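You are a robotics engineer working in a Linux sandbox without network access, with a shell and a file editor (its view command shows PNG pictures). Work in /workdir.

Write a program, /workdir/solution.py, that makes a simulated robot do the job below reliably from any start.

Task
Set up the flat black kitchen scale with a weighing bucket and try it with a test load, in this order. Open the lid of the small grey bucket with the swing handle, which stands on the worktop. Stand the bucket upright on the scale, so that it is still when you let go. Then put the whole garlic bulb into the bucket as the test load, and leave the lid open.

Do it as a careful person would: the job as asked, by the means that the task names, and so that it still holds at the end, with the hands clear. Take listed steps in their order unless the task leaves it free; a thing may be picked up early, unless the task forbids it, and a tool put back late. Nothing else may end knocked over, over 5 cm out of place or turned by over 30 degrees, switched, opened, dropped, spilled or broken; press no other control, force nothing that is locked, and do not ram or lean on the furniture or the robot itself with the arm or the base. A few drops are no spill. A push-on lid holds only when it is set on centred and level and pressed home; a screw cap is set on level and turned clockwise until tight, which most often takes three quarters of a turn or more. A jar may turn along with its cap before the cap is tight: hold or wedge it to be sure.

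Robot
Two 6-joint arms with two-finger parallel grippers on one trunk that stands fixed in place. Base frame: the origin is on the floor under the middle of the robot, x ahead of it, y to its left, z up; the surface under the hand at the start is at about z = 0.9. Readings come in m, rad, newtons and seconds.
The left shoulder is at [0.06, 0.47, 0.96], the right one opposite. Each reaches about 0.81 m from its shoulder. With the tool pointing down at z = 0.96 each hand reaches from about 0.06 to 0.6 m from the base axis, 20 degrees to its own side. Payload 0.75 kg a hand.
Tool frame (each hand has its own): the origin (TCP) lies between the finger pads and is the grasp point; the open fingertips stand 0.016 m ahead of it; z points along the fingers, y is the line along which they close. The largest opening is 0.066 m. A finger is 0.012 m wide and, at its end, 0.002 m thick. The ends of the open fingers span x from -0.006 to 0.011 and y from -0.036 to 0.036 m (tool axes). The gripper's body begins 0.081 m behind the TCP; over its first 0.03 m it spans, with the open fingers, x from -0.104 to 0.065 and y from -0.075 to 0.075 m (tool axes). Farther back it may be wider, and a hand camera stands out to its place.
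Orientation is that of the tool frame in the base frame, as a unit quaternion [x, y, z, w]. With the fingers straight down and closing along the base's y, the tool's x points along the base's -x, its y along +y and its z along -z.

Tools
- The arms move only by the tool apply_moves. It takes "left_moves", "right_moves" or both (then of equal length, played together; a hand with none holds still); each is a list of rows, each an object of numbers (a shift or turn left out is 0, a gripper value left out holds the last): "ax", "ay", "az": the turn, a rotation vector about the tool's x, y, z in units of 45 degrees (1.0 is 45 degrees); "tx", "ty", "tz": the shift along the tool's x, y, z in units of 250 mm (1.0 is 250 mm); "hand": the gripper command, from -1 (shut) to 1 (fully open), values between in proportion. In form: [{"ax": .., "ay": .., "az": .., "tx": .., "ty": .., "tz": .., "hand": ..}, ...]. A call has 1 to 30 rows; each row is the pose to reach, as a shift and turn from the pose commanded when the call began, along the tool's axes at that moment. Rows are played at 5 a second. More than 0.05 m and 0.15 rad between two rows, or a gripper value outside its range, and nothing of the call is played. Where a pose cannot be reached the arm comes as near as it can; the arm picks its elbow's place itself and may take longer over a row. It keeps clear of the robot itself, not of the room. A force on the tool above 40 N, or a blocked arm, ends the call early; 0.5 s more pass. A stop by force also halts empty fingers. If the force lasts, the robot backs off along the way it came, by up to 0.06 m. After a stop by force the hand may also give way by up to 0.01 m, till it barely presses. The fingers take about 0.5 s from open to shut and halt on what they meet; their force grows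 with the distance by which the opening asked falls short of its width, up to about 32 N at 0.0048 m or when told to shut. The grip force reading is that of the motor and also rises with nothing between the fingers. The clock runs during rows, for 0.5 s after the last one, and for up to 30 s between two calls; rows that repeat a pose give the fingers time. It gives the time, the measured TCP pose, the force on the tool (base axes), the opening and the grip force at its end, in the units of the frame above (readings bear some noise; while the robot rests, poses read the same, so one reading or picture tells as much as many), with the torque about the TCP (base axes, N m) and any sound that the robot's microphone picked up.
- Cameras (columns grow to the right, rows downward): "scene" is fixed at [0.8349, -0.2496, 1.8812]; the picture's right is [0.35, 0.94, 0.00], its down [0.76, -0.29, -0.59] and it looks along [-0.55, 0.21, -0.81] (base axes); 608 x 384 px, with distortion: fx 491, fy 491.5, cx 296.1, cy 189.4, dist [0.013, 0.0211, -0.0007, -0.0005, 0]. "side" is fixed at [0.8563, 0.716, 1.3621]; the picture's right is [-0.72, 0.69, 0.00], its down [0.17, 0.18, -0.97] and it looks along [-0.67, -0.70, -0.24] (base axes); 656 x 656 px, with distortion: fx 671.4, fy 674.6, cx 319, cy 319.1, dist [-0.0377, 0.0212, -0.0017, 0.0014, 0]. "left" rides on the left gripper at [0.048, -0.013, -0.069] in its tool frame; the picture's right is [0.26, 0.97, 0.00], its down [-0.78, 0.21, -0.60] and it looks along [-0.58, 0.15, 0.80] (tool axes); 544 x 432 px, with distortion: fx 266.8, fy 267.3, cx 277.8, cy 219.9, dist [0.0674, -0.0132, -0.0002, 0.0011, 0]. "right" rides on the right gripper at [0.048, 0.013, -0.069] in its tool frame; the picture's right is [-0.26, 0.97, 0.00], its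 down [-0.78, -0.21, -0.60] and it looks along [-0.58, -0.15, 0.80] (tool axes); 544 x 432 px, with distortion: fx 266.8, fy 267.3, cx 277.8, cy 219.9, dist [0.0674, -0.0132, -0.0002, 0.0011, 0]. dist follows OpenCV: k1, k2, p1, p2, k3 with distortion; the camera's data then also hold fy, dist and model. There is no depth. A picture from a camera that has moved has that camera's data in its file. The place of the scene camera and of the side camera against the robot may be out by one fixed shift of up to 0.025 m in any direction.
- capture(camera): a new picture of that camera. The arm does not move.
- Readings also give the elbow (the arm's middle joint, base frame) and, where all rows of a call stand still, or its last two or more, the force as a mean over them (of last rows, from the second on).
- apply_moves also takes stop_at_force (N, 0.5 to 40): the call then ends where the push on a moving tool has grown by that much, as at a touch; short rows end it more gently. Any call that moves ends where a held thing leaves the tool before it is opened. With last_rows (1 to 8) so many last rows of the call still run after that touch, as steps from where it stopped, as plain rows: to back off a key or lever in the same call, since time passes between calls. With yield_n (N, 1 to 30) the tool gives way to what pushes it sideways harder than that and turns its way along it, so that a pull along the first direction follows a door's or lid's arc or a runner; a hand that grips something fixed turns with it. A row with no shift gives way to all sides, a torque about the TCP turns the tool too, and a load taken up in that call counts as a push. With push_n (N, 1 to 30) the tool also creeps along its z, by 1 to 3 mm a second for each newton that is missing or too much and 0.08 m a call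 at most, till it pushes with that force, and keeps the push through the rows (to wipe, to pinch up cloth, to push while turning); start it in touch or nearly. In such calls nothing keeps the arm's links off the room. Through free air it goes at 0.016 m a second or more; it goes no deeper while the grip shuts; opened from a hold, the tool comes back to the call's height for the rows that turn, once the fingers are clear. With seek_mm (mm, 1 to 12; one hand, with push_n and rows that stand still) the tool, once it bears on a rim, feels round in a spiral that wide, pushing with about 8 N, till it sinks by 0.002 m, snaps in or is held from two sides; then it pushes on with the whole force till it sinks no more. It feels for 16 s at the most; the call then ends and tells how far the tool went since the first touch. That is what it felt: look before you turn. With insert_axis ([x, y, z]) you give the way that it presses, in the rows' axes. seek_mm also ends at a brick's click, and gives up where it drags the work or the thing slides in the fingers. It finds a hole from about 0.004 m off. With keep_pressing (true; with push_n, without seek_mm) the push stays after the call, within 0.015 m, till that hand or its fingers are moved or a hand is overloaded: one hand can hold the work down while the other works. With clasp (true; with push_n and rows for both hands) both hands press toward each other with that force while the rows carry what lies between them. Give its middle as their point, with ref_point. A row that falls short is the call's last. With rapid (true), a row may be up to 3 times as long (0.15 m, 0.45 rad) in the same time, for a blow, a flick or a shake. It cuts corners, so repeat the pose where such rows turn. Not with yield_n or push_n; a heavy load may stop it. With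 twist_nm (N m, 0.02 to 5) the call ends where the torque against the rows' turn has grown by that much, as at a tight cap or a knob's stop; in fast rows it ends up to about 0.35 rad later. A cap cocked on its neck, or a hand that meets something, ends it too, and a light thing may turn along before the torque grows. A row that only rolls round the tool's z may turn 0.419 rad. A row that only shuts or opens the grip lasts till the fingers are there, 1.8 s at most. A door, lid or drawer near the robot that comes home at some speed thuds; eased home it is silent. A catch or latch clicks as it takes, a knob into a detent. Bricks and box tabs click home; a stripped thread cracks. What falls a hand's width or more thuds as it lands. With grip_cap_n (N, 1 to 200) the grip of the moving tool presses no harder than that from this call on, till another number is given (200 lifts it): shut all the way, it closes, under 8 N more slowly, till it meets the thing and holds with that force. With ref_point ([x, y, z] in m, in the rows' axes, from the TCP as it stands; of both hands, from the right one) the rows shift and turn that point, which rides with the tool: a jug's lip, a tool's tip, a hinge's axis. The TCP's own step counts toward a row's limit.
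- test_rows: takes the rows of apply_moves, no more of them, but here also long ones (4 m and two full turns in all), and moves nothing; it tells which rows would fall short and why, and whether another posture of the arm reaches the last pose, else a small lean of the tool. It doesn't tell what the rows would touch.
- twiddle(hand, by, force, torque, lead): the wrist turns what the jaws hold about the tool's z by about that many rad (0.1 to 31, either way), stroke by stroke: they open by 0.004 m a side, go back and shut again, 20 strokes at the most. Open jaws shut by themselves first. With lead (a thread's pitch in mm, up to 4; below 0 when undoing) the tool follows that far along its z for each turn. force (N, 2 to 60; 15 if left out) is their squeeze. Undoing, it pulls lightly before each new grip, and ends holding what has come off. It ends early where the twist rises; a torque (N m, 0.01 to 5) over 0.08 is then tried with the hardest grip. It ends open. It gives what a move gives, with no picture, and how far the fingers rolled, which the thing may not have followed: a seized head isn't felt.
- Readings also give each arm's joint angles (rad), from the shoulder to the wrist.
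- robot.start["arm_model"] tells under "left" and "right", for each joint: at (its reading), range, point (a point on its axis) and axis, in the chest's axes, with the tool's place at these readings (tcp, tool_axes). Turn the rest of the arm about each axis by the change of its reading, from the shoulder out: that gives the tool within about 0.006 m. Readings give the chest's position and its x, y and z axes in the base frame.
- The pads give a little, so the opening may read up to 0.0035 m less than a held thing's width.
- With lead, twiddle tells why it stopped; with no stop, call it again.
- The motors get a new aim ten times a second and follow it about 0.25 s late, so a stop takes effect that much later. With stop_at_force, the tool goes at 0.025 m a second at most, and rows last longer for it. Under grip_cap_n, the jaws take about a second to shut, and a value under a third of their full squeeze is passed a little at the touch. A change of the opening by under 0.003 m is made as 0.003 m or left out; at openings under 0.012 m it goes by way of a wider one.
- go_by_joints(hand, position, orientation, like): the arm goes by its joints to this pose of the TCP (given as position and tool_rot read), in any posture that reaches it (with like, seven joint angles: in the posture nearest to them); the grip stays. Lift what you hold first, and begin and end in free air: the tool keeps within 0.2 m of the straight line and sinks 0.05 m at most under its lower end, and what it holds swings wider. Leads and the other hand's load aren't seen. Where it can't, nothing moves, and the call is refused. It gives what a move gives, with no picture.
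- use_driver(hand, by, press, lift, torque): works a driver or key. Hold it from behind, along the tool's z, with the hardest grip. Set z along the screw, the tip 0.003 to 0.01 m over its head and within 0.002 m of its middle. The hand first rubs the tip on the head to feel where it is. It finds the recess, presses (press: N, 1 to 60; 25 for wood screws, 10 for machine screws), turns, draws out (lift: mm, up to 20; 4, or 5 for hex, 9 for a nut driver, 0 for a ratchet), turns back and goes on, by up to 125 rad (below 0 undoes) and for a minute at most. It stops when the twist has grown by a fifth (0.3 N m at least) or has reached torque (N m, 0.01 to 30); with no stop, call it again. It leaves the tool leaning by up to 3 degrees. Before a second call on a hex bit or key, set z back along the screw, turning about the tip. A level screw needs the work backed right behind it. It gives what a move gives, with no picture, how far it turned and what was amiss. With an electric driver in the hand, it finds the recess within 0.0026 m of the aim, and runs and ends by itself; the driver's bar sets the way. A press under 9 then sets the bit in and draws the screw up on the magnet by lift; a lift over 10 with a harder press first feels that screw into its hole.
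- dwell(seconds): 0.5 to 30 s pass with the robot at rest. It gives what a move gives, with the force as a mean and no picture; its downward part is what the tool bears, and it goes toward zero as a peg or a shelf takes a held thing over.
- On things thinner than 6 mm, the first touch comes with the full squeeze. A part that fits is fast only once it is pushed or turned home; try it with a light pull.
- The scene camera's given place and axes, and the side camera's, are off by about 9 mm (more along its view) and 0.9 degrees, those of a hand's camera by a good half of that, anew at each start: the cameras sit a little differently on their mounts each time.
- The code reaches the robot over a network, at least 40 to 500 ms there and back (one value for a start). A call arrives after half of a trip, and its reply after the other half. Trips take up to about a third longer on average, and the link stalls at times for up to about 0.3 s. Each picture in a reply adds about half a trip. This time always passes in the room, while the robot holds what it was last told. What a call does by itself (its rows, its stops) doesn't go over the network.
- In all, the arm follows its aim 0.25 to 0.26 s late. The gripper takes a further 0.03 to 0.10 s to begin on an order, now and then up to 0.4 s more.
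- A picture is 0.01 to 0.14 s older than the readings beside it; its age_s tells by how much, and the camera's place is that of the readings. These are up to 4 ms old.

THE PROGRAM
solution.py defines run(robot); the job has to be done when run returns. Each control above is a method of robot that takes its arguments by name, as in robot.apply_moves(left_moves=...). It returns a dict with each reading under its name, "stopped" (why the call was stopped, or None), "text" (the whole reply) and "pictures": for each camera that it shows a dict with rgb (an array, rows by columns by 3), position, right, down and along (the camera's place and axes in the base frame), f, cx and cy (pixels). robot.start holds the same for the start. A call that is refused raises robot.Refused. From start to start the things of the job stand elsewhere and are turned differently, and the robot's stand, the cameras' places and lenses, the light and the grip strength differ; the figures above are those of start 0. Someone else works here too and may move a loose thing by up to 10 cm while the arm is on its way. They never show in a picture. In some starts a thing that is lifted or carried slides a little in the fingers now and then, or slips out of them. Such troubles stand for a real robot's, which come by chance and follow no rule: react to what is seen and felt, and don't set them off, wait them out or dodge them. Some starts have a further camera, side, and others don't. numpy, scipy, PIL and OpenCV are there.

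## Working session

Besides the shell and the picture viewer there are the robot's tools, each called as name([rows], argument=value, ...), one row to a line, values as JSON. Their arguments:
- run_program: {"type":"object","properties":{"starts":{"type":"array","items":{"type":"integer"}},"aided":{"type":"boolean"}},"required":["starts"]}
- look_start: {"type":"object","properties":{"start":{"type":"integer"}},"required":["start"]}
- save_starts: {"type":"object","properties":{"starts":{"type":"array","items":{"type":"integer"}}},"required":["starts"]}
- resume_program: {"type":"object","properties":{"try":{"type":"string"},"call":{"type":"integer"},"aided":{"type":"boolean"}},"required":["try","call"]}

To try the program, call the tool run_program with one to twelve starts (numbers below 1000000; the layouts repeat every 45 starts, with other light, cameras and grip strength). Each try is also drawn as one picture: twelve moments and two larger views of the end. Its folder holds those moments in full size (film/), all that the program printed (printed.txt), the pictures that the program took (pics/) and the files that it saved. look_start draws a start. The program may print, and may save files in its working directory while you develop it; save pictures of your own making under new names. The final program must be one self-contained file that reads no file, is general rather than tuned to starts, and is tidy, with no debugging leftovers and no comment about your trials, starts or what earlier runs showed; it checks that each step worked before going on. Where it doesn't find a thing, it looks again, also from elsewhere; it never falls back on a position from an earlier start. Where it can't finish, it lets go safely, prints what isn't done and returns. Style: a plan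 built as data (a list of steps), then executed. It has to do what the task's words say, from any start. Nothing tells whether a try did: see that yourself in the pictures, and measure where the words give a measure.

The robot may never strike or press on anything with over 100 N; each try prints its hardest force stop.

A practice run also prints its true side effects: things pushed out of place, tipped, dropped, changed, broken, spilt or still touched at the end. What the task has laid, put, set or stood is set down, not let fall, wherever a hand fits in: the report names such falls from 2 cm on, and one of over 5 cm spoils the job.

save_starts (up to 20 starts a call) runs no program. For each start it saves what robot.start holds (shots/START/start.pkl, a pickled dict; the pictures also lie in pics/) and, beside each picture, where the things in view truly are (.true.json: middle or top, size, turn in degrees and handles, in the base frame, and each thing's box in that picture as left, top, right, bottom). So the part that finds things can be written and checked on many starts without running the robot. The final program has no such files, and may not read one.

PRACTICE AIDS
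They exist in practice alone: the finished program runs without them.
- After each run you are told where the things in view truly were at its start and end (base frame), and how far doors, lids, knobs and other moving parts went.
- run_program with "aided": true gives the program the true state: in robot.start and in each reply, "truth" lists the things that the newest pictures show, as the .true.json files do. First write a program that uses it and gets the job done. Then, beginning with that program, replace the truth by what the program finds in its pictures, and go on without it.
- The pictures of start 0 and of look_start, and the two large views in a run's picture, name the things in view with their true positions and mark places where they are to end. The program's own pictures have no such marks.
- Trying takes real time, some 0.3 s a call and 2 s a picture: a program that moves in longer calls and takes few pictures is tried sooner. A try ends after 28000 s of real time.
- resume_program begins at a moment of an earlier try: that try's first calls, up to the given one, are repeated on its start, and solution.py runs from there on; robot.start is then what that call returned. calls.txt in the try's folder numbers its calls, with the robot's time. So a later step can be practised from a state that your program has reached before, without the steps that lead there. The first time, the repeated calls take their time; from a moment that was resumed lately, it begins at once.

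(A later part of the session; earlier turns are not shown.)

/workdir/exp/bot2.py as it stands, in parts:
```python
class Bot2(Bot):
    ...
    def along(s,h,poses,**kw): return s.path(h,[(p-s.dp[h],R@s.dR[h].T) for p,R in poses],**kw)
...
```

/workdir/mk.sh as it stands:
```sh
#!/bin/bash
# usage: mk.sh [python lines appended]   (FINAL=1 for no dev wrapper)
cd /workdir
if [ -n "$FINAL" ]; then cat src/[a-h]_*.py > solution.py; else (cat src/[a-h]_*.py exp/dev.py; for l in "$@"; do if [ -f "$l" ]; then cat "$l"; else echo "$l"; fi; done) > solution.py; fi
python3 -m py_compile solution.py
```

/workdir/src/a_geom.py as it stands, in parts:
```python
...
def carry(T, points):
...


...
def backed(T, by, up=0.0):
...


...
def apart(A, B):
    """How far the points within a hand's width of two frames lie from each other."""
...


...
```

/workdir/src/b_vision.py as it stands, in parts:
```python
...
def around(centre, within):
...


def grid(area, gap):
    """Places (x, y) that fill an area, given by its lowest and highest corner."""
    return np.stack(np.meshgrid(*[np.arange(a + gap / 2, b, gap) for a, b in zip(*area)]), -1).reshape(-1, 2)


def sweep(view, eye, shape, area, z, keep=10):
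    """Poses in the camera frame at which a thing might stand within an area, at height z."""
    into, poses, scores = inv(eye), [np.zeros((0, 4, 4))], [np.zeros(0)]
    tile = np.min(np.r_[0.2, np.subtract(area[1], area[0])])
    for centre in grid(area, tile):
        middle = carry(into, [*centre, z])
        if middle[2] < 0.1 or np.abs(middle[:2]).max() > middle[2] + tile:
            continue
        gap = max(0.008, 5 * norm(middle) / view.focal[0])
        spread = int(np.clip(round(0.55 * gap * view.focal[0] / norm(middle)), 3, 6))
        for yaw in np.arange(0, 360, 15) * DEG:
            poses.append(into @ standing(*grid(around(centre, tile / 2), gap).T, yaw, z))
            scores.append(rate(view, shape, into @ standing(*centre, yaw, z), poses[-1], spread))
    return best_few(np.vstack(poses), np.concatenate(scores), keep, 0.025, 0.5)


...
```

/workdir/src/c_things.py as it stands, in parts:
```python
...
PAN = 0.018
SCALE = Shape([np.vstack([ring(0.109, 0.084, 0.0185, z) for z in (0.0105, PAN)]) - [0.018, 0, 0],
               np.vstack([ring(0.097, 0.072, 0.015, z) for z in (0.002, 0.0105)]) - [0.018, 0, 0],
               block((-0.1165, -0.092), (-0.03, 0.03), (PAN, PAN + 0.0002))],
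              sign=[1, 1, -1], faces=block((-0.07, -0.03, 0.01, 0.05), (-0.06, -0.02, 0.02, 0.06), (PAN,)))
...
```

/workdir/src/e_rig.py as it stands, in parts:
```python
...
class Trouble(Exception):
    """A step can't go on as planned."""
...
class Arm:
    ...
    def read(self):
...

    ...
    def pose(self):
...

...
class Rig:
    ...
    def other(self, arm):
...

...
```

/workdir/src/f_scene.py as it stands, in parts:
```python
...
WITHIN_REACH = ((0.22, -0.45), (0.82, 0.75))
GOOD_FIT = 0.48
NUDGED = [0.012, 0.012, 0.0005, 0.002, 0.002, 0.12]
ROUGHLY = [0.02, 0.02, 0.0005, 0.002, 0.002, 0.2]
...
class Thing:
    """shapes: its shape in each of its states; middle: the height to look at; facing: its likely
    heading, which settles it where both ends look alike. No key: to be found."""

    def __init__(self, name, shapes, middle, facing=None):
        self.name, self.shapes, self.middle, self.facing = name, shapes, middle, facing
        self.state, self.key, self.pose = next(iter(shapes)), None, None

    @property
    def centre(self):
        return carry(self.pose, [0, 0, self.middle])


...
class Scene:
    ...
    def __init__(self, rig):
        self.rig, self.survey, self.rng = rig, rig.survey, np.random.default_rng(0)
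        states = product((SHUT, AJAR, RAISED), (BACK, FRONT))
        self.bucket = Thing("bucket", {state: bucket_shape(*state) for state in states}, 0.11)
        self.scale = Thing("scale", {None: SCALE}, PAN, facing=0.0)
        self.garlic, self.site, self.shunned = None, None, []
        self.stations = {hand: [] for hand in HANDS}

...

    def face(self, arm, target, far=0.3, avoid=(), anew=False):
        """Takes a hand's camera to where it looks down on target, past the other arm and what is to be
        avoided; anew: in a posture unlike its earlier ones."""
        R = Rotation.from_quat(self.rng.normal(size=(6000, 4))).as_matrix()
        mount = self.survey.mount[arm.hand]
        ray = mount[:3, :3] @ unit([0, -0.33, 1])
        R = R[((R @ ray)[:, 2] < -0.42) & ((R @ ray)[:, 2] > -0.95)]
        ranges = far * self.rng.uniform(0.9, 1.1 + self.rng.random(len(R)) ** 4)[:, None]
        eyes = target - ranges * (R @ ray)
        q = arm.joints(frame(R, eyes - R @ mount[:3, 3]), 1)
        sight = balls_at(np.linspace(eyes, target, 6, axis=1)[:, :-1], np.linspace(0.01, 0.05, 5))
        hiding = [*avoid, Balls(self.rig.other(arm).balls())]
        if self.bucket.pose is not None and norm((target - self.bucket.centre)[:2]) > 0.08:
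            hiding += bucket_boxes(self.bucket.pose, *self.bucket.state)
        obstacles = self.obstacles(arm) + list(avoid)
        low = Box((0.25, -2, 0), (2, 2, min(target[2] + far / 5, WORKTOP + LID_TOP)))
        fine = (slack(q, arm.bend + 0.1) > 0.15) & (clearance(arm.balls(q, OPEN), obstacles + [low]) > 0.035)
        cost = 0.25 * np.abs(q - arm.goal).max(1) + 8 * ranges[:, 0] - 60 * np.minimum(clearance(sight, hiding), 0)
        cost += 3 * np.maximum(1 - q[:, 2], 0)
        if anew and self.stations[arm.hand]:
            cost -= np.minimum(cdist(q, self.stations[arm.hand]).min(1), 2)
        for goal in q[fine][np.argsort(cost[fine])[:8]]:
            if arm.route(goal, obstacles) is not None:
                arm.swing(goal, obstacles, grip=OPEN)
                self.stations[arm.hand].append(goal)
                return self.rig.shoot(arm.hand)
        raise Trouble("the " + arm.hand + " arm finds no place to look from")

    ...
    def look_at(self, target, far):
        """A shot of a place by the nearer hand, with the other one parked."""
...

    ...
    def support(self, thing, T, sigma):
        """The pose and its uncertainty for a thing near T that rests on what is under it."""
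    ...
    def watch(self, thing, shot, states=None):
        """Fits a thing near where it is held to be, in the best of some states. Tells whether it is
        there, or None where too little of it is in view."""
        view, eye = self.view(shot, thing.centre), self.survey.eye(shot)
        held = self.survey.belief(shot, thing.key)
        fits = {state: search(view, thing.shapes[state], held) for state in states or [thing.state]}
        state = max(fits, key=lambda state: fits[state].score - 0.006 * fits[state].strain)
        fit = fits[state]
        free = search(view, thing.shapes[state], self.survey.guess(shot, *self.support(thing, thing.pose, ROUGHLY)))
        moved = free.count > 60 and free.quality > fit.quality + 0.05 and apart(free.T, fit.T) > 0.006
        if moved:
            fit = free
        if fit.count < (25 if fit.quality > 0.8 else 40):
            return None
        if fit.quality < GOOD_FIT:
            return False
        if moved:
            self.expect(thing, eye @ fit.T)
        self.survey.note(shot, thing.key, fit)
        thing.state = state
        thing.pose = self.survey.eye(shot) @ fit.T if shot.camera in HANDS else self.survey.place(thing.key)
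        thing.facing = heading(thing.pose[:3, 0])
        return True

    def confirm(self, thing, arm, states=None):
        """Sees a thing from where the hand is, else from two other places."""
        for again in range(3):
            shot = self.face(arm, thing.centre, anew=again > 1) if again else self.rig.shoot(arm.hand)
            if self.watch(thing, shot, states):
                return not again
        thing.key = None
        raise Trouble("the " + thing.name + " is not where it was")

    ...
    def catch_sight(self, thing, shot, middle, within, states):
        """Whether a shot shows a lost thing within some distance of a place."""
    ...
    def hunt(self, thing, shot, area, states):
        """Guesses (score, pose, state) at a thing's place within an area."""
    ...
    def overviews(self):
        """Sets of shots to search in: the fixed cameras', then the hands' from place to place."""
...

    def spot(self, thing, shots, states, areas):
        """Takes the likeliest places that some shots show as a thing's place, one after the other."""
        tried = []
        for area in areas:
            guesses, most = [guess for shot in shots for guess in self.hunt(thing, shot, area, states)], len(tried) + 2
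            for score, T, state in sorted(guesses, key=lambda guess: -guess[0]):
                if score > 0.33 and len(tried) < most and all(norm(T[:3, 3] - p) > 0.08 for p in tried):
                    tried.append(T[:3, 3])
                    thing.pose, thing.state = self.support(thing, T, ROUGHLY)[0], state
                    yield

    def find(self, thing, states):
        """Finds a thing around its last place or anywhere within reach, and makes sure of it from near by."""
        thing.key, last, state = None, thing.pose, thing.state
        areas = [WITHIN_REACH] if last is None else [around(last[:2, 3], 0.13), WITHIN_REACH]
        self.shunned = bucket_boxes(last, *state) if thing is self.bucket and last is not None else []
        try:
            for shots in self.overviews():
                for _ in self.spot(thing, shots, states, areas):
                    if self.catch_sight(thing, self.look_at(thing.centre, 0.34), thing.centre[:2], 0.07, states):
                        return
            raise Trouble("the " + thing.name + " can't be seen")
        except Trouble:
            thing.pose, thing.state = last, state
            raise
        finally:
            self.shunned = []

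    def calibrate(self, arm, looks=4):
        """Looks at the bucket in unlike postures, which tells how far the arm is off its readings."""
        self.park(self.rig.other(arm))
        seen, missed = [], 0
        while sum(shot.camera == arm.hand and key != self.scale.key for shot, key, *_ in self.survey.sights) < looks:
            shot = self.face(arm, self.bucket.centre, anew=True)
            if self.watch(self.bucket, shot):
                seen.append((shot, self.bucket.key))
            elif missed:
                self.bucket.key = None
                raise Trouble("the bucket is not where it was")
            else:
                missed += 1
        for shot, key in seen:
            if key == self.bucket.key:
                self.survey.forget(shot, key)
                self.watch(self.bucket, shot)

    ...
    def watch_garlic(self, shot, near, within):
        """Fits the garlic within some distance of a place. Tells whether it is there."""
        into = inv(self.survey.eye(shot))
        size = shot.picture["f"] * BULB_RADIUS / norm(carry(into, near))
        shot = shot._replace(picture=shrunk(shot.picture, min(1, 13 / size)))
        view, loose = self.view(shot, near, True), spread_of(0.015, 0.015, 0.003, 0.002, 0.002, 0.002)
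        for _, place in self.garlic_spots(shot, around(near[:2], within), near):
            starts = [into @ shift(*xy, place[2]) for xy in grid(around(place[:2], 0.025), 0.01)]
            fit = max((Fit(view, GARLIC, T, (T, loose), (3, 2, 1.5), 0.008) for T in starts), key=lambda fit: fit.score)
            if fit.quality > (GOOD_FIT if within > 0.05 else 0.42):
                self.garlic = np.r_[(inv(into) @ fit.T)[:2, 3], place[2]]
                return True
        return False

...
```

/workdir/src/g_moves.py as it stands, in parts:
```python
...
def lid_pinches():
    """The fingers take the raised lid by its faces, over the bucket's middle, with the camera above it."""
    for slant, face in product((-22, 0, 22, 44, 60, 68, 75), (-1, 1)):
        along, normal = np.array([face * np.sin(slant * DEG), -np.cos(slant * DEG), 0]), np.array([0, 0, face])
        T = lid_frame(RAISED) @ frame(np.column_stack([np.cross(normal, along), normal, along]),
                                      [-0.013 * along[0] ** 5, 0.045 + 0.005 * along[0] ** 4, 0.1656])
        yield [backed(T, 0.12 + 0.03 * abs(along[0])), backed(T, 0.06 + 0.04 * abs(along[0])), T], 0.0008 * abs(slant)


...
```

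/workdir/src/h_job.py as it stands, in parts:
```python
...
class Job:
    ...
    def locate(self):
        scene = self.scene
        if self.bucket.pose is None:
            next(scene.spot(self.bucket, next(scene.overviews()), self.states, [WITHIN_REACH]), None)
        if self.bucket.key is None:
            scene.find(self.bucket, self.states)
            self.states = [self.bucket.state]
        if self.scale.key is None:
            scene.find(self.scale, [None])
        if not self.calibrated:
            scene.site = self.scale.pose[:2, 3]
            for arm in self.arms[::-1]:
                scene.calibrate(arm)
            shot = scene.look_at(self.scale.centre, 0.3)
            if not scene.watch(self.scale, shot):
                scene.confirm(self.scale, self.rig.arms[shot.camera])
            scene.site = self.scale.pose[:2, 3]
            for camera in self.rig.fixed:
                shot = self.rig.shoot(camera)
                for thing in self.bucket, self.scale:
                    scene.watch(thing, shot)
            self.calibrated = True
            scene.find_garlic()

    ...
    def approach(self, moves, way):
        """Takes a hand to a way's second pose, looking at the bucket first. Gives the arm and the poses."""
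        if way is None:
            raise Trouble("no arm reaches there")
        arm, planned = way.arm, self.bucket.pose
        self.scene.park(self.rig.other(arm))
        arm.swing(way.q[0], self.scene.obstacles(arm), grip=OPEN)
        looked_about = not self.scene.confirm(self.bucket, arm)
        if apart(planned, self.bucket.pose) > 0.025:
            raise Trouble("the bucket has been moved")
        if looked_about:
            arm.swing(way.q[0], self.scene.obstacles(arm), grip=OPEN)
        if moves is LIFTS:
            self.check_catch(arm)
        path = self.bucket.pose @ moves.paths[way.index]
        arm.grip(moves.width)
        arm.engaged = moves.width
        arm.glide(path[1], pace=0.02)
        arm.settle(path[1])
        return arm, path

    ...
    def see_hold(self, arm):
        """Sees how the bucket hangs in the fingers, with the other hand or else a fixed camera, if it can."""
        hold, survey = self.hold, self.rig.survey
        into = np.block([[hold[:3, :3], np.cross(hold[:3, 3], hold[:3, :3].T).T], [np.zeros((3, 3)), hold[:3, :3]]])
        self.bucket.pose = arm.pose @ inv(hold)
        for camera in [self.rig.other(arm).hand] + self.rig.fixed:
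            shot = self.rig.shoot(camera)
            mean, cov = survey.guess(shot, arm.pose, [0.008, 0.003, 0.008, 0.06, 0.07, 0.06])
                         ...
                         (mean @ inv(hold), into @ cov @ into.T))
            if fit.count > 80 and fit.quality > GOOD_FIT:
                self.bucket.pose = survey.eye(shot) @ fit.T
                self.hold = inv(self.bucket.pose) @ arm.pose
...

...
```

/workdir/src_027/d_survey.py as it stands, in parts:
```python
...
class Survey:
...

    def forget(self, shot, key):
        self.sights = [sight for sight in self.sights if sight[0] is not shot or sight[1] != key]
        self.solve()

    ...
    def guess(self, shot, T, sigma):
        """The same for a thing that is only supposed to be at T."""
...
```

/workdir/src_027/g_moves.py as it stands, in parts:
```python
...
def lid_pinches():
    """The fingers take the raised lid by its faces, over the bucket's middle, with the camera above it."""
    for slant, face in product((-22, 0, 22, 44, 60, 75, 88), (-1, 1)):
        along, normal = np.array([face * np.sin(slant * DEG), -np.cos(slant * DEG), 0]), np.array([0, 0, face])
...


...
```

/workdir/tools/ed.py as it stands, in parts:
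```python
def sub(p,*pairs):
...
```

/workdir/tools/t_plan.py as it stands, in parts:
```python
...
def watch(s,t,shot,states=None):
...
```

```bash
cd /workdir && cat exp/dev.py; cat tools/plan.sh; cat tools/lg.sh; cat tools/lg2.sh; cat exp/scen.py; ls exp tools; cat tools/ed.py
```

```text
import pickle,os,sys,time,traceback
np.set_printoptions(precision=3,suppress=True,linewidth=170)
RESUME=None;TRACE=False;STOP_AFTER=None;HOOK=None
class Spy:
    def __init__(s,robot):
        s.r=robot;s.start=robot.start;s.Refused=robot.Refused;s.n=0;s.pics=0;s.T={};s.clock=0;s.take(robot.start)
    def take(s,r):
        for t in r.get('truth',[]): s.T[t['name']]=t
        s.clock=r.get('clock',s.clock)
    def __getattr__(s,name):
        def f(**kw):
            try: r=getattr(s.r,name)(**kw)
            except s.Refused as e: print('   #%d REFUSED'%s.n,name,e);raise
            s.n+=1;s.take(r);s.pics+=name=='capture'
            if r.get('stopped'): print('   #%d STOP'%s.n,r['stopped'].split('(the read')[0][11:])
            for k in r:
                if ('heard' in k or 'reach' in k) and r[k]: print('   #%d'%s.n,k,str(r[k])[:90])
            if name in('apply_moves','go_by_joints'):
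                h='left' if 'left_moves' in kw or kw.get('hand')=='left' else 'right'
                pickle.dump((s.n,h,np.delete(r[h+'_joint angles'],2),np.r_[r[h+'_wrist_force'],r[h+'_ft_torque']],r[h+'_width'],r[h+'_grasp_force'],bool(r.get('stopped'))),open('moves.pkl','ab'))
            if TRACE and name=='apply_moves':
                h='left' if 'left_moves' in kw else 'right'
                print('   #%d %s rows %d'%(s.n,h[0],len(kw[h+'_moves'])),np.array(r[h+'_position']),'F',np.round(r[h+'_wrist_force']),'w %.4f g %.0f'%(r[h+'_width'],r[h+'_grasp_force']))
            return r
        return f
    def W(s):
        c=s.T['food waste caddy'];return standing(c['centre'][0],c['centre'][1],(c['yaw']+180)*DEG,c['foot_top_z'][0])
    def truth(s):
        if 'food waste caddy' not in s.T: return ''
        c,l,h=[s.T.get('food waste caddy'+k) for k in('',' lid',' handle')]
        return 'TRUE %.3f %.3f %.3f tab %d tilt %s lid %s handle %s'%(*c['centre'][:2],c['foot_top_z'][0],wrap((c['yaw']-90)*DEG)/DEG,c['tilt'],l and l['now'],h and h['now'])
class Pick(pickle.Pickler):
    def persistent_id(s,o):
        if isinstance(o,type) and globals().get(o.__name__) is o: return o.__name__
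        if isinstance(o,Spy): return 'SPY'
        if isinstance(o,np.ndarray) and o.ndim==3 and o.dtype==np.uint8: return 'NOPIC'
class Unpick(pickle.Unpickler):
    def persistent_load(s,k): return None if k=='NOPIC' else globals()[k]
def said(job):
    b=job.bucket
    if b.pose is None: return ''
    return 'est %.3f %.3f %.3f tab %d lid %d handle %d'%(*b.pose[:3,3],heading(b.pose[:3,1])/DEG,b.state[0]/DEG,b.state[1]/DEG)
def logged(step):
    def do(job):
        Pick(open('ck%03d.pkl'%SPY.n,'wb')).dump((SPY.n,SPY.T,job));t=time.process_time();print('   #%d'%SPY.n,'clock %.0f'%SPY.clock)
        try: step.do(job)
        finally: print('   #%d'%SPY.n,said(job),'|',SPY.truth(),'cpu %.0f pics %d'%(time.process_time()-t,SPY.pics))
        if step.do.__name__==STOP_AFTER: raise SystemExit
    return step._replace(do=do)
PEEK_FIRST=False
def load_garlic(job):
    if PEEK_FIRST and not hasattr(job,'peeked'): job.peeked=1;print('   empty');job.garlic_inside()
    Job.load_garlic(job)
PLAN[:]=[s._replace(do=load_garlic) if s.do is Job.load_garlic else s for s in PLAN]
PLAN[:]=[logged(s) for s in PLAN]
_watch=Scene.watch;_search=search;FITS=[]
def search(*a,**k):
    f=_search(*a,**k);FITS.append(f);return f
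def watch(s,thing,shot,states=None):
    del FITS[:];before=thing.pose,thing.key;ok=_watch(s,thing,shot,states)
    print('   #%d watch %s %s'%(SPY.n,thing.name,shot.camera),'OK' if ok else 'NO' if ok is False else 'FEW',' '.join('%.2f/%d/%.0f'%(f.quality,f.count,getattr(f,'strain',0)) for f in FITS),'moved %.1f%s'%(1000*apart(before[0],thing.pose),' NEW' if before[1]!=thing.key else ''));return ok
Scene.watch=watch
_gi=Scene.pale_patch
def gi(s,shot):
    r=_gi(s,shot);print('   #%d peek %.2f'%(SPY.n,r));return r
Scene.pale_patch=gi
_sh=Job.see_hold
def sh(s,arm):
    del FITS[:];before=s.hold
    try: return _sh(s,arm)
    finally:
        E=before@inv(s.hold);c=SPY.T.get('food waste caddy')
        print('   #%d hold'%SPY.n,' '.join('%.2f/%d'%(f.quality,f.count) for f in FITS),'dz %.0f rot %.0f z %.0f w %.1f'%(1000*E[2,3],norm(twist(E)[3:])/DEG,1000*(s.bucket.pose[2,3]-.9),1000*arm.width),c and 'true %.0f tilt %d'%(1000*(c['centre'][2]-.979),c['tilt']))
Job.see_hold=sh
_approach=Job.approach
def approach(s,m,w,*a,**k):
    if w: print('   way %s%s merit %.2f spare %.2f #%d'%(w.arm.hand,'+-'[int(w.q[0,4]<0)],w.merit,w.spare,w.index))
    return _approach(s,m,w,*a,**k)
Job.approach=approach
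_run=run;_Job=Job
def run(robot):
    global SPY,Job
    SPY=Spy(robot);out=sys.stdout;sys.stdout=open('log.txt','w',buffering=1)
    if RESUME:
        SPY.n,SPY.T,job=Unpick(open(RESUME,'rb')).load();Job.__init__=lambda s,r:s.__dict__.update(job.__dict__);[a.__dict__.setdefault('adrift',False) for a in job.arms];job.scene.shunned=[];job.bucket.shapes={k:bucket_shape(*k) for k in job.bucket.shapes}
    try: HOOK(Job(SPY)) if HOOK else _run(SPY)
    except SystemExit: pass
    except Exception: print(traceback.format_exc());print(traceback.format_exc(),file=out)
    sys.stdout=out
    print('END calls %d pics %d clock %.0f cpu %.0f'%(SPY.n,SPY.pics,SPY.clock,time.process_time()))
#!/bin/bash
cd /workdir; A=$1; B=$2; M=$(( (A+B)/2 ))
OMP_NUM_THREADS=1 python3 tools/t_plan.py $A $M $3 > /tmp/p1.txt 2>&1 & OMP_NUM_THREADS=1 python3 tools/t_plan.py $M $B $((${3:-0}+100)) > /tmp/p2.txt 2>&1; wait
cat /tmp/p1.txt /tmp/p2.txt | sed -E 's/\/[-0-9.]+//g; s/0\././g; s/ ~//g; s/([ABC][lr][-+]\([-.0-9]+) #[0-9]+/\1/g' | cut -c1-260
#!/usr/bin/env python3
"""one-screen log: steps, ways, troubles, stops, bad watches, errors against the truth, highest force"""
import sys,re,pickle,os,numpy as np
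short={'find the th':'FIND',"turn the lid's":'DRAG1','swing':'SWING','spring':'PRY','open':'LIFT','turn the lid t':'DRAG2','stand':'CARRY','find the ga':'FINDG','put':'GARLIC','check':'CHECK'}
for d in sys.argv[1:]:
    M=[]
    if os.path.exists(d+'/moves.pkl'):
        with open(d+'/moves.pkl','rb') as f:
            try:
                while True: M.append(pickle.load(f))
            except EOFError: pass
    out='== '+d.split('/')[1];n0=0
    for l in open(d+'/log.txt'):
        l=l.rstrip()
        if not l.startswith(' '): out+='\n '+next((v for k,v in short.items() if l.startswith(k)),l)
        elif ' clock ' in l: n0=int(l.split()[0][1:]);out+='#%d'%n0
        elif ' way ' in l and 'merit' in l: w=l.split();out+=' %s%s%s(%s)'%(w[1][0],w[1][-1],w[-1],w[3].replace('0.','.'))
        elif ' watch ' in l:
            w=l.split()
            if w[4]=='NO' or 'NEW' in l or (w[4]=='FEW' and w[2]=='bucket'): out+=' [%s %s %s %s %s %s%s]'%(w[0],w[2][0],w[3],w[4],'/'.join(w[5].split('/')[:2]).replace('0.','.'),w[w.index('moved')+1],'N' if 'NEW' in l else '')
        elif ' cpu ' in l:
            n=int(l.split()[0][1:]);F=[np.linalg.norm(m[3][:3]) for m in M if n0<m[0]<=n]
            if F: out+=' F%d'%max(F)
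            m=re.search(r'est (\S+) (\S+) (\S+) tab (\S+) lid (\S+) handle (\S+) \| TRUE (\S+) (\S+) (\S+) tab (\S+) tilt (\S+) lid (\S+) handle (\S+)',l)
            if m:
                g=m.groups();e=1000*np.hypot(float(g[0])-float(g[6]),float(g[1])-float(g[7]));a=(float(g[3])-float(g[9])+180)%360-180
                if e>9 or abs(a)>3: out+=' ERR %dmm %d°'%(e,a)
                if g[10]!='0': out+=' TILT '+g[10]
                if g[11]!='None' and abs(float(g[4])-float(g[11]))>1.7: out+=' LID %s true %s'%(g[4],g[11])
                if g[12]!='None' and abs(float(g[5])+float(g[12]))>4: out+=' HANDLE %s true %s'%(g[5],g[12])
        elif ' rows ' in l or 'heard thud' in l: pass
        elif ' hold ' in l:
            m=re.search(r'hold (.*) dz (\S+) rot (\S+) z (\S+) w (\S+) (?:true (\S+) tilt (\S+))?',l+' ')
            if ' ' in m[1] or abs(int(m[2]))>6 or (m[6] and abs(int(m[4])-int(m[6]))>5): out+=' <%s %s dz%s z%s/%s w%s>'%(l.split()[0],m[1].replace('0.','.'),m[2],m[4],m[6],m[5])
        else: out+=' {'+re.sub(r'\s+',' ',l.strip().split('(the read')[0])[:110]+'}'
    print(out.replace('\n',';'))
#!/bin/bash
/workdir/tools/lg.sh "$@" | sed -E 's/\{#[0-9]+ garlic watch True[^}]*\}/g+/g; s/\{#[0-9]+ garlic watch False[^}]*\}/g-/g; s/ \{shifted [^}]*\}//g' | cut -c1-2200
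SCEN={24:[('noside',)],22:[('noside',),('pre','swing','bucket',.09,15)],25:[('pre','pry','bucket',.07,-20),('bslip',3)]}
exp:
base.py
bot2.py
dev.py
dev_old.py
e1.py
e2.py
e3.py
e4.py
e5.py
fric.py
fric2.py
fric3.py
inject.py
layouts.py
mot.py
scen.py
t_groute.py
t_spot.py
truthmoves.py
vis.py
x1.py
x10.py
x2.py
x3.py
x4.py
x5.py
x6.py
x7.py
x8.py
x9.py

tools:
bench.py
bundle.py
cal_caddy.py
cal_fing.py
cal_scale.py
cal_scale2.py
crop.py
ed.py
errmodel.py
errmodel2.py
fitall.py
lag.py
lay.py
lg.sh
lg2.sh
lib.py
lib2.py
mkbench.py
mock.py
mont.py
plan.sh
replay.py
showfix.py
sub.py
summ.py
t_find.py
t_garlic.py
t_plan.py
t_survey.py
t_sweep.py
v.py
zoomtab.py
def sub(p,*pairs):
    s=open(p).read()
    for a,b in pairs:
        assert s.count(a)==1,(p,s.count(a),a)
        s=s.replace(a,b)
    open(p,'w').write(s)
```

```bash
cd /workdir && cat exp/inject.py; cat exp/layouts.py | cut -c1-200 | head -20; ls runs | tail -20
```

```text
# belief corruption: equals the thing having been moved the other way
INJ=[];RNG=np.random.default_rng(5)
def take(*key):
    for i in INJ:
        if i[:len(key)]==key: INJ.remove(i);print('   INJECT',i);return i
def misplace(job,what,far,turn=0):
    s=job.scene
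    for _ in range(300):
        a=RNG.uniform(0,6.28);d=far*np.array([np.cos(a),np.sin(a),0])
        if what=='garlic':
            p=s.garlic+d
            if s.beyond_scale(p)>0.04 and .28<p[0]<s.site[0]+.1: s.garlic=p;break
        else:
            t=getattr(s,what);T=shift(*d)@t.pose@frame(rz(turn*DEG),[0,0,0])
            if what=='scale' and norm((T-s.bucket.pose)[:2,3])>.19 and T[0,3]<s.site[0]+.06 or what=='bucket' and s.beyond_scale(T[:3,3])>.075 and .36<T[0,3]<s.site[0]+.09 and T[1,3]>s.site[1]-.33:
                s.expect(t,T,[.002,.002,.0005,.002,.002,.01]);break
    print('   shifted',what,np.round(d[:2]*1000))
def injected(step,name):
    def do(job):
        i=take('pre',name)
        if i: misplace(job,*i[2:])
        job.now=name
        step.do(job)
        if take('trouble',name): raise Trouble('injected')
    return step._replace(do=do)
PLAN[:]=[injected(s,n) for s,n in zip(PLAN,'find drag1 swing pry lift drag2 carry findg garlic check'.split())]
_confirm=Scene.confirm;JOB=None
def confirm(s,thing,arm,states=None):
    r=_confirm(s,thing,arm,states)
    if sys._getframe(1).f_code.co_name=='approach':
        i=take('post',JOB.now)
        if i:
            misplace(JOB,*i[2:])
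            global apart
            _apart=apart
            def once(a,b):
                global apart
                apart=_apart;return 0
            apart=once
    return r
Scene.confirm=confirm
_wg=Scene.watch_garlic
def wg(s,shot,near,within):
    r=_wg(s,shot,near,within);print('   #%d garlic watch'%SPY.n,r,s.garlic)
    if r and within<.05:
        s.nwg=getattr(s,'nwg',0)+1
        if s.nwg==2:
            i=take('post','garlic')
            if i: misplace(JOB,*i[2:])
    return r
Scene.watch_garlic=wg
_tgo=Job.take_garlic_over
def tgo(job,arm,lifted,drop):
    i=take('gslip')
    if i:
        _swing=arm.swing
        def swing(goal,obst,**k):
            del arm.swing
            path=arm.route(goal,obst);arm.play(path[:max(1,int(i[1]*len(path)))],pace=.025);arm.grip(OPEN);arm.grip(0);_swing(goal,obst,**k)
        arm.swing=swing
    return _tgo(job,arm,lifted,drop)
Job.take_garlic_over=tgo
_sh2=Job.see_hold
def sh2(job,arm):
    job.nsh=getattr(job,'nsh',0)+1
    if take('bslip',job.nsh): arm.grip(.03);arm.send([backed(arm.aim,.02,.0),backed(arm.aim,.04,0)]*1) if 0 else None;arm.grip(0)
    i=take('midscale',job.nsh)
    if i: misplace(job,'scale',i[2])
    return _sh2(job,arm)
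Job.see_hold=sh2
_run2=run;_init=Job.__init__
def init(job,robot):
    global JOB
    _init(job,robot);JOB=job
Job.__init__=init
def run(robot):
    global FIXED_CAMERAS
    c=[t for t in robot.start['truth'] if t['name']=='food waste caddy'][0]['centre']
    layout=min(LAYOUTS,key=lambda s:norm(np.subtract(LAYOUTS[s],c[:2])))
    INJ[:]=SCEN.get(layout,[]);print('layout',layout,INJ)
    if take('noside'): FIXED_CAMERAS=('scene',)
    _run2(robot)
    if INJ: print('unused',INJ)
LAYOUTS={0: (0.403, -0.138), 1: (0.509, -0.069), 2: (0.539, -0.186), 3: (0.441, -0.165), 4: (0.602, -0.18), 5: (0.605, -0.187), 6: (0.385, -0.058), 7: (0.368, -0.048), 8: (0.362, -0.067), 9: (0.44, -0
031_start59
031_start60
031_start61
031_start62
031_start63
031_start64
031_start65
031_start66
032_start67
032_start68
032_start69
032_start70
032_start71
032_start72
032_start73
032_start74
033_start50
033_start67
033_start69
033_start70
```

```bash
cd /workdir && grep -h "watch scale" runs/03[0-3]_*/log.txt | awk '{split($6,a,"/"); print $4,$5,a[1],a[2]}' | sort -k3,3n | head -40 | tr '\n' ';'; echo; grep -h "watch scale" runs/03[0-3]_*/log.txt | wc -l;  grep -h "watch bucket" runs/03[0-3]_*/log.txt | awk '{m=0; for(i=6;i<=NF;i++){if(split($i,a,"/")==3 && a[1]>m){m=a[1];c=a[2]}}; print $4,$5,m,c}' | sort -k3,3n | head -90 | tr '\n' ';'
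```

```text
right FEW 0.00 0;scene FEW 0.00 0;right OK 0.08 76;right NO 0.17 110;right OK 0.17 90;right OK 0.23 82;right NO 0.25 128;right NO 0.29 94;right NO 0.30 137;left NO 0.36 105;left NO 0.37 105;left OK 0.37 80;left NO 0.41 91;right NO 0.43 86;side NO 0.45 113;left OK 0.50 93;side OK 0.50 111;scene FEW 0.52 21;left OK 0.71 62;right OK 0.73 85;side OK 0.73 96;left OK 0.78 127;side OK 0.78 146;side OK 0.79 88;right OK 0.80 31;right OK 0.80 50;side OK 0.80 173;left OK 0.81 133;right OK 0.81 78;right OK 0.81 84;right OK 0.81 90;right OK 0.82 89;side OK 0.82 114;left OK 0.83 142;right OK 0.83 106;right OK 0.83 110;right OK 0.83 68;right OK 0.83 70;right OK 0.83 75;right OK 0.83 87;
173
left NO 0.29 250;left NO 0.30 248;left NO 0.31 213;left NO 0.37 267;right NO 0.41 163;left NO 0.42 156;left NO 0.47 286;right NO 0.47 201;right NO 0.47 218;right NO 0.47 218;right NO 0.48 192;right NO 0.48 222;right NO 0.48 243;right OK 0.48 191;right OK 0.51 229;right OK 0.52 229;left OK 0.53 212;left OK 0.53 212;right OK 0.53 230;right OK 0.53 230;right OK 0.53 248;right OK 0.53 250;right NO 0.54 229;right OK 0.54 198;right OK 0.55 199;right OK 0.55 223;right OK 0.55 223;right OK 0.55 264;right OK 0.55 265;right OK 0.55 286;right OK 0.55 286;left OK 0.56 385;right OK 0.56 202;right OK 0.56 205;right OK 0.56 237;right OK 0.56 239;right OK 0.56 239;right OK 0.56 308;right OK 0.57 203;right OK 0.57 210;right OK 0.57 210;right OK 0.57 237;right OK 0.57 273;right OK 0.57 309;left OK 0.58 218;left OK 0.58 218;right OK 0.58 214;right OK 0.58 214;right OK 0.58 241;right OK 0.58 252;right OK 0.58 254;right OK 0.58 314;right OK 0.58 314;right OK 0.58 368;right OK 0.59 206;right OK 0.59 206;right OK 0.59 220;right OK 0.59 233;right OK 0.59 235;right OK 0.59 237;right OK 0.59 269;right OK 0.59 269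;right OK 0.59 302;right OK 0.59 311;right OK 0.59 311;right OK 0.59 318;right OK 0.59 332;right OK 0.59 332;left OK 0.60 294;left OK 0.60 295;right OK 0.60 176;right OK 0.60 242;right OK 0.60 242;right OK 0.60 261;right OK 0.60 261;right OK 0.60 313;right OK 0.60 320;right OK 0.60 320;scene OK 0.60 150;left OK 0.61 298;left OK 0.61 339;left OK 0.61 341;right OK 0.61 178;right OK 0.61 202;right OK 0.61 202;right OK 0.61 217;right OK 0.61 218;right OK 0.61 218;right OK 0.61 240;right OK 0.61 240;
```

```bash
cd /workdir && python3 - <<'E'
exec(open('tools/ed.py').read())
sub('src/g_moves.py',
('product((-22, 0, 22, 44, 60, 68, 75), (-1, 1))','product((-22, 0, 22, 44, 60, 75, 88), (-1, 1))'),
('''        yield [backed(T, 0.12 + 0.03 * abs(along[0])), backed(T, 0.06 + 0.04 * abs(along[0])), T], 0.0008 * abs(slant)
''','''        yield ([backed(T, 0.12 + 0.03 * abs(along[0])), backed(T, 0.06 + 0.04 * abs(along[0])), T],
               0.14 * abs(slant / 88) ** 3)
'''))
sub('src/b_vision.py',
('''    tile = np.min(np.r_[0.2, np.subtract(area[1], area[0])])
    for centre in grid(area, tile):
        middle = carry(into, [*centre, z])
        if middle[2] < 0.1 or np.abs(middle[:2]).max() > middle[2] + tile:
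            continue
''','''    size = np.subtract(area[1], area[0])
    tile = size / np.ceil(size / 0.21)
    for centre in grid(area, tile):
        middle = carry(into, [*centre, z])
        if middle[2] < 0.1 or np.abs(middle[:2]).max() > middle[2] + tile.max():
            continue
'''),
('''    return np.stack(np.meshgrid(*[np.arange(a + gap / 2, b, gap) for a, b in zip(*area)]), -1).reshape(-1, 2)
''','''    axes = [np.arange(a + d / 2, b, d) for a, b, d in zip(*area, np.broadcast_to(gap, 2))]
    return np.stack(np.meshgrid(*axes), -1).reshape(-1, 2)
'''))
sub('src/c_things.py',('faces)\n\n\n\n#','faces)\n\n\n#'))
sub('src/f_scene.py',
('GOOD_FIT = 0.48\n',''),
('''    """shapes: its shape in each of its states; middle: the height to look at; facing: its likely
    heading, which settles it where both ends look alike. No key: to be found."""

    def __init__(self, name, shapes, middle, facing=None):
        self.name, self.shapes, self.middle, self.facing = name, shapes, middle, facing
''','''    """shapes: its shape in each of its states; middle, far: the height to look at and the distance to
    look from; good: the quality that a fit needs; facing: its likely heading, which settles it where
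    both ends look alike. No key: to be found."""

    def __init__(self, name, shapes, middle, far, good, facing=None):
        self.name, self.shapes, self.middle, self.far, self.good, self.facing = name, shapes, middle, far, good, facing
'''),
('for state in states}, 0.11)','for state in states}, 0.11, 0.3, 0.44)'),
('{None: SCALE}, PAN, facing=0.0)','{None: SCALE}, PAN, 0.37, 0.62, facing=0.0)'),
('def face(self, arm, target, far=0.3,','def face(self, arm, target, far,'),
('if fit.quality < GOOD_FIT:\n            return False','if fit.quality < thing.good:\n            return False'),
('self.face(arm, thing.centre, anew=again > 1)','self.face(arm, thing.centre, thing.far, anew=again > 1)'),
('self.face(arm, self.bucket.centre, anew=True)','self.face(arm, self.bucket.centre, self.bucket.far, anew=True)'),
('(GOOD_FIT if within > 0.05 else 0.42)','(0.48 if within > 0.05 else 0.42)'),
('''    def spot(self, thing, shots, states, areas):
        """Takes the likeliest places that some shots show as a thing's place, one after the other."""
        tried = []
        for area in areas:
            guesses, most = [guess for shot in shots for guess in self.hunt(thing, shot, area, states)], len(tried) + 2
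            for score, T, state in sorted(guesses, key=lambda guess: -guess[0]):
                if score > 0.33 and len(tried) < most and all(norm(T[:3, 3] - p) > 0.08 for p in tried):
                    tried.append(T[:3, 3])
                    thing.pose, thing.state = self.support(thing, T, ROUGHLY)[0], state
                    yield
''','''    def leads(self, thing, states):
        """Takes as a thing's place, one after the other, the likeliest ones in each overview and its last one."""
        last = [] if thing.pose is None else [(0.34, thing.pose, thing.state)]
        areas = [around(T[:2, 3], 0.13) for _, T, _ in last] + [WITHIN_REACH]
        for shots in self.overviews():
            tried = []
            for area in areas:
                guesses = last + [guess for shot in shots for guess in self.hunt(thing, shot, area, states)]
                last, most = [], len(tried) + 2
                for score, T, state in sorted(guesses, key=lambda guess: -guess[0]):
                    if score > 0.33 and len(tried) < most and all(norm(T[:3, 3] - p) > 0.08 for p in tried):
                        tried.append(T[:3, 3])
                        thing.pose, thing.state = self.support(thing, T, ROUGHLY)[0], state
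                        yield
'''),
('''        areas = [WITHIN_REACH] if last is None else [around(last[:2, 3], 0.13), WITHIN_REACH]
        self.shunned''','''        self.shunned'''),
('''            for shots in self.overviews():
                for _ in self.spot(thing, shots, states, areas):
                    if self.catch_sight(thing, self.look_at(thing.centre, 0.34), thing.centre[:2], 0.07, states):
                        return
''','''            for _ in self.leads(thing, states):
                if self.catch_sight(thing, self.look_at(thing.centre, thing.far + 0.04), thing.centre[:2], 0.1, states):
                    return
'''),
('''        while sum(shot.camera == arm.hand and key != self.scale.key for shot, key, *_ in self.survey.sights) < looks:''',
 '''        while sum(shot.camera == arm.hand for shot, *_ in self.survey.sights) < looks:'''),
)
sub('src/d_survey.py',
('''    def forget(self, shot, key):
        self.sights = [sight for sight in self.sights if sight[0] is not shot or sight[1] != key]
''','''    def forget(self, key, shot=None):
        """Drops a place's sights: all of them, or the one in a shot."""
        self.sights = [sight for sight in self.sights if sight[1] != key or shot and sight[0] is not shot]
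'''))
sub('src/f_scene.py',('self.survey.forget(shot, key)','self.survey.forget(key, shot)'))
sub('src/h_job.py',
('fit.quality > GOOD_FIT','fit.quality > 0.48'),
('''            next(scene.spot(self.bucket, next(scene.overviews()), self.states, [WITHIN_REACH]), None)
''','''            next(scene.leads(self.bucket, self.states), None)
'''),
('''            scene.site = self.scale.pose[:2, 3]
            for arm in self.arms[::-1]:
                scene.calibrate(arm)
            shot = scene.look_at(self.scale.centre, 0.3)
            if not scene.watch(self.scale, shot):
                scene.confirm(self.scale, self.rig.arms[shot.camera])
            scene.site = self.scale.pose[:2, 3]
''','''            self.rig.survey.forget(self.scale.key)
            scene.site, self.scale.key = self.scale.pose[:2, 3], None
            for arm in self.arms[::-1]:
                scene.calibrate(arm)
            scene.find(self.scale, [None])
            scene.site = self.scale.pose[:2, 3]
'''),
('''        looked_about = not self.scene.confirm(self.bucket, arm)
        if apart(planned, self.bucket.pose) > 0.025:
            raise Trouble("the bucket has been moved")
''','''        looked_about = not self.scene.confirm(self.bucket, arm)
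        if apart(planned, self.bucket.pose) > 0.025:
            raise Trouble("the bucket has been moved")
'''))
E
grep -n "spot\b\|GOOD_FIT\|\.face(" src/* exp/dev.py exp/inject.py tools/t_plan.py tools/mock.py
```

```text
src/f_scene.py:110:        return self.face(arm, target, far)
src/f_scene.py:176:            shot = self.face(arm, thing.centre, thing.far, anew=again > 1) if again else self.rig.shoot(arm.hand)
src/f_scene.py:234:            yield [self.face(arm, target, 0.35, anew=True), self.rig.shoot(self.rig.fixed[0])]
src/f_scene.py:271:            shot = self.face(arm, self.bucket.centre, self.bucket.far, anew=True)
src/h_job.py:157:        self.scene.face(arm, self.bucket.centre + [0, 0, 0.04 * raised], 0.3 + 0.04 * raised)
src/h_job.py:251:        scene.face(watcher, carry(0.6 * place + 0.4 * start, [0, 0, 0.07]), 0.42, [Balls(arm.balls(way.q, OPEN))])
```

```bash
cd /workdir && FINAL=1 ./mk.sh && time ./tools/plan.sh 0 35
```

```text
0 OK tab95 Er+(.13) ->-.08,-.18,149 Ar+(.28) Bl+(.33) Cr+(.31) Efl-(-.07) ->-.08,-.18,90 Dr+(.23 e1.11) ->.00,.00,105 F(.26) G(.11 z.185) Pl.28 11s
1 OK tab90 Er-(-.17) ->-.11,-.25,165 ->-.11,-.25,165 Ar+(.32) Bl+(.33) Cr-(.14) Efl-(-.34) ->-.11,-.22,-105 Dl+(.19 e1.15) ->.00,.00,-75 F(.23) G(-.10 z.224) Pl.01 12s
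2 OK tab-108 Ar+(.32) Br+(.33) Cr+(.35) Efr+(-.19) ->-.11,-.18,-120 Dl+(.21 e1.15) ->-.00,.00,-90 F(.26) G(-.03 z.224) Pl.22 7s
3 OK tab-119 Ar+(.31) Br+(.33) Cr+(.35) Efr+(-.09) ->-.11,-.18,-105 Dl+(.23 e1.22) ->.00,-.00,-90 F(.24) G(.04 z.211) Pl.21 6s
4 OK tab84 Er-(.02) ->.05,-.25,165 Ar+(.32) Br+(.33) Cr+(.32) Efr-(-.17) ->.05,-.25,89 Dr+(.19 e1.26) ->-.00,.00,105 F(.26) G(.13 z.185) Pl.28 10s
5 OK tab75 Er-(.07) ->.05,-.25,149 Ar+(.32) Br+(.33) Cr+(.29) Efr-(-.13) ->.05,-.25,74 Dr-(.23 e1.12) ->.00,-.00,105 F(.26) G(.04 z.211) Pl.10 8s
6 OK tab-89 Ar+(.32) Br+(.33) Cr+(.35) Dl+(.27 e1.14) ->.00,-.00,-89 F(.27) G(.11 z.185) Pl.35 4s
7 OK tab-86 Ar+(.30) Br+(.33) Cr+(.32) Dl+(.28 e1.18) ->.00,.00,-75 F(.24) G(.15 z.172) Pl.35 5s
8 OK tab-129 Al+(.31) Br+(.29) Cr+(.29) Dl+(.23 e1.20) ->.00,-.00,-90 F(.27) G(.10 z.185) Pl.35 4s
9 OK tab66 Al+(.32) Bl+(.33) Cl+(.26) Efl-(.08) ->-.11,-.22,14 Dl+(.27 e1.21) ->.00,.00,30 F(.27) G(.09 z.185) Pl.35 8s
10 OK tab-168 Al+(.32) Br+(.33) Cr+(.35) Efl-(.06) ->-.11,-.22,-119 Dl+(.24 e1.18) ->.00,-.00,-90 F(.24) G(.10 z.185) Pl.35 10s
11 OK tab66 Al+(.32) Bl+(.29) Cl+(.26) Efl-(.08) ->-.05,-.18,14 Dl+(.27 e1.30) ->.00,.00,30 F(.26) G(.12 z.185) Pl.35 11s
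12 OK tab168 Ar+(.32) Bl+(.33) Cr+(.33) Efl-(-.14) ->-.11,-.25,-105 Dl+(.24 e1.13) ->.00,-.00,-90 F(.26) G(.10 z.185) Pl.35 9s
13 OK tab-153 Ar+(.30) Br+(.33) Cr+(.32) Dl+(.11 e1.17) ->.00,.00,-149 F(.26) G(.13 z.185) Pl.33 4s
14 OK tab108 Er+(.20) ->-.08,-.18,105 Ar+(.32) Bl+(.33) Cl+(.26) Efl-(-.00) ->-.08,-.18,14 Dl+(.28 e1.26) ->.00,-.00,30 F(.27) G(.11 z.185) Pl.35 13s
15 OK tab104 Er-(.10) ->-.11,-.25,180 Ar+(.32) Br+(.33) Cr+(.32) Efl-(-.16) ->-.11,-.22,-105 Dl+(.24 e1.14) ->.00,-.00,-90 F(.26) G(.05 z.211) Pl.17 10s
16 OK tab-39 Er-(.16) ->-.08,-.18,-90 Ar+(.32) Br+(.33) Cr+(.32) Dl+(.13 e1.09) ->.00,.00,-90 F(.26) G(.04 z.211) Pl.24 7s
17 OK tab-74 Ar+(.32) Br+(.33) Cr+(.32) Efr-(.09) ->-.11,-.25,-105 Dl+(.27 e1.13) ->.00,-.00,-90 F(.24) G(.10 z.185) Pl.35 9s
18 OK tab107 Er+(.17) ->-.11,-.18,165 Ar+(.33) Bl+(.33) Cr+(.31) Efl-(-.77) ->-.11,-.18,-119 ->-.11,-.18,-119 Dl-(-.00 e.94) ->.00,.00,-105 F(.25) G(-.00 z.224) Pl.03 11s
19 OK tab-70 Ar+(.32) Br+(.25) Cr+(.24) Efr+(-.01) ->-.05,-.18,-104 Dl+(.27 e1.15) ->-.00,-.00,-90 F(.27) G(.10 z.185) Pl.35 10s
20 OK tab-174 Ar+(.32) Br+(.33) Cr+(.35) Efr+(-.14) ->-.11,-.18,-120 Dl+(.24 e1.10) ->-.00,-.00,-105 F(.26) G(.10 z.185) Pl.35 8s
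21 OK tab-83 Ar+(.32) Br+(.30) Cr+(.32) Efr+(-1.08) ->-.05,-.22,-30 ->-.05,-.22,-30 Dr+(-.10 e.90) ->-.00,-.00,15 F(.26) G(-.16 z.224) Pl-.10 8s
22 OK tab7 El-(.04) ->-.08,-.18,-75 Ar+(.32) Br+(.33) Cr+(.35) Efr+(-.13) ->-.11,-.18,-119 Dl+(.20 e1.15) ->-.00,-.00,-90 F(.26) G(-.04 z.224) Pl.22 11s
23 OK tab-71 Ar+(.32) Br+(.32) Cr+(.32) Efr-(-.04) ->-.11,-.18,-105 Dl+(.23 e1.22) ->.00,-.00,-90 F(.24) G(.03 z.211) Pl.21 6s
24 OK tab-141 Al+(.28) Br+(.33) Cr+(.31) Dl-(.08 e1.03) ->-.00,-.00,-134 F(.20) G(.09 z.185) Pl.35 3s
25 OK tab-105 El+(.32) ->-.05,-.25,-90 Ar+(.32) Br+(.33) Cr+(.32) Dl+(.23 e1.22) ->-.00,-.00,-75 F(.26) G(.10 z.185) Pl.35 9s
26 OK tab149 Ar+(.32) Bl+(.33) Cr+(.31) Efr-(-1.38) ->-.11,-.18,-105 ->-.11,-.18,-105 Dl+(-.11 e.99) ->.00,.00,-105 F(.25) G(-.07 z.224) Pl.03 7s
27 OK tab-165 Al+(.32) Br+(.33) Cr+(.35) Efl-(.06) ->-.11,-.22,-120 Dl+(.24 e1.18) ->.00,-.00,-90 F(.24) G(.10 z.185) Pl.35 10s
28 OK tab173 Ar+(.32) Bl+(.33) Cr+(.33) Efl-(.06) ->-.11,-.22,-120 Dl+(.23 e1.18) ->.00,-.00,-90 F(.24) G(.10 z.185) Pl.35 10s
29 OK tab-85 Ar+(.28) Br+(.17) Cr+(.24) Efr-(-.32) ->.05,-.25,-29 Dr-(.22 e1.11) ->.00,.00,14 F(.26) G(-.07 z.224) Pl.02 5s
30 OK tab148 Ar+(.32) Br+(.33) Cr+(.35) Efr+(.03) ->.02,-.18,135 Dr+(.24 e1.17) ->.00,.00,134 F(.26) G(.04 z.211) Pr.25 5s
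31 OK tab-97 Ar+(.32) Br+(.33) Cr+(.32) Efr+(-1.05) ->-.11,-.18,-105 ->-.11,-.18,-105 Dl+(-.11 e.99) ->.00,-.00,-105 F(.25) G(-.07 z.224) Pl.03 7s
32 OK tab127 Ar+(.31) Bl+(.33) Cr+(.23) Efl-(-.22) ->-.11,-.22,30 Dl-(.15 e1.14) ->.00,-.00,74 F(.25) G(.13 z.185) Pl.35 10s
33 OK tab160 Ar+(.32) Bl+(.33) Cr+(.23) Efl-(-.02) ->-.08,-.22,-105 Dl+(.28 e1.15) ->.00,-.00,-90 F(.27) G(.10 z.185) Pl.35 9s
34 OK tab-95 Ar+(.32) Br+(.29) Cr+(.26) Efr-(-.24) ->.05,-.25,-30 Dr-(.23 e1.11) ->.00,.00,14 F(.25) G(-.06 z.224) Pl.05 5s
real	2m32.570s
user	4m44.608s
sys	0m14.112s
```

```bash
cd /workdir && ./mk.sh && grep -c "" solution.py
```

```text
1932
```

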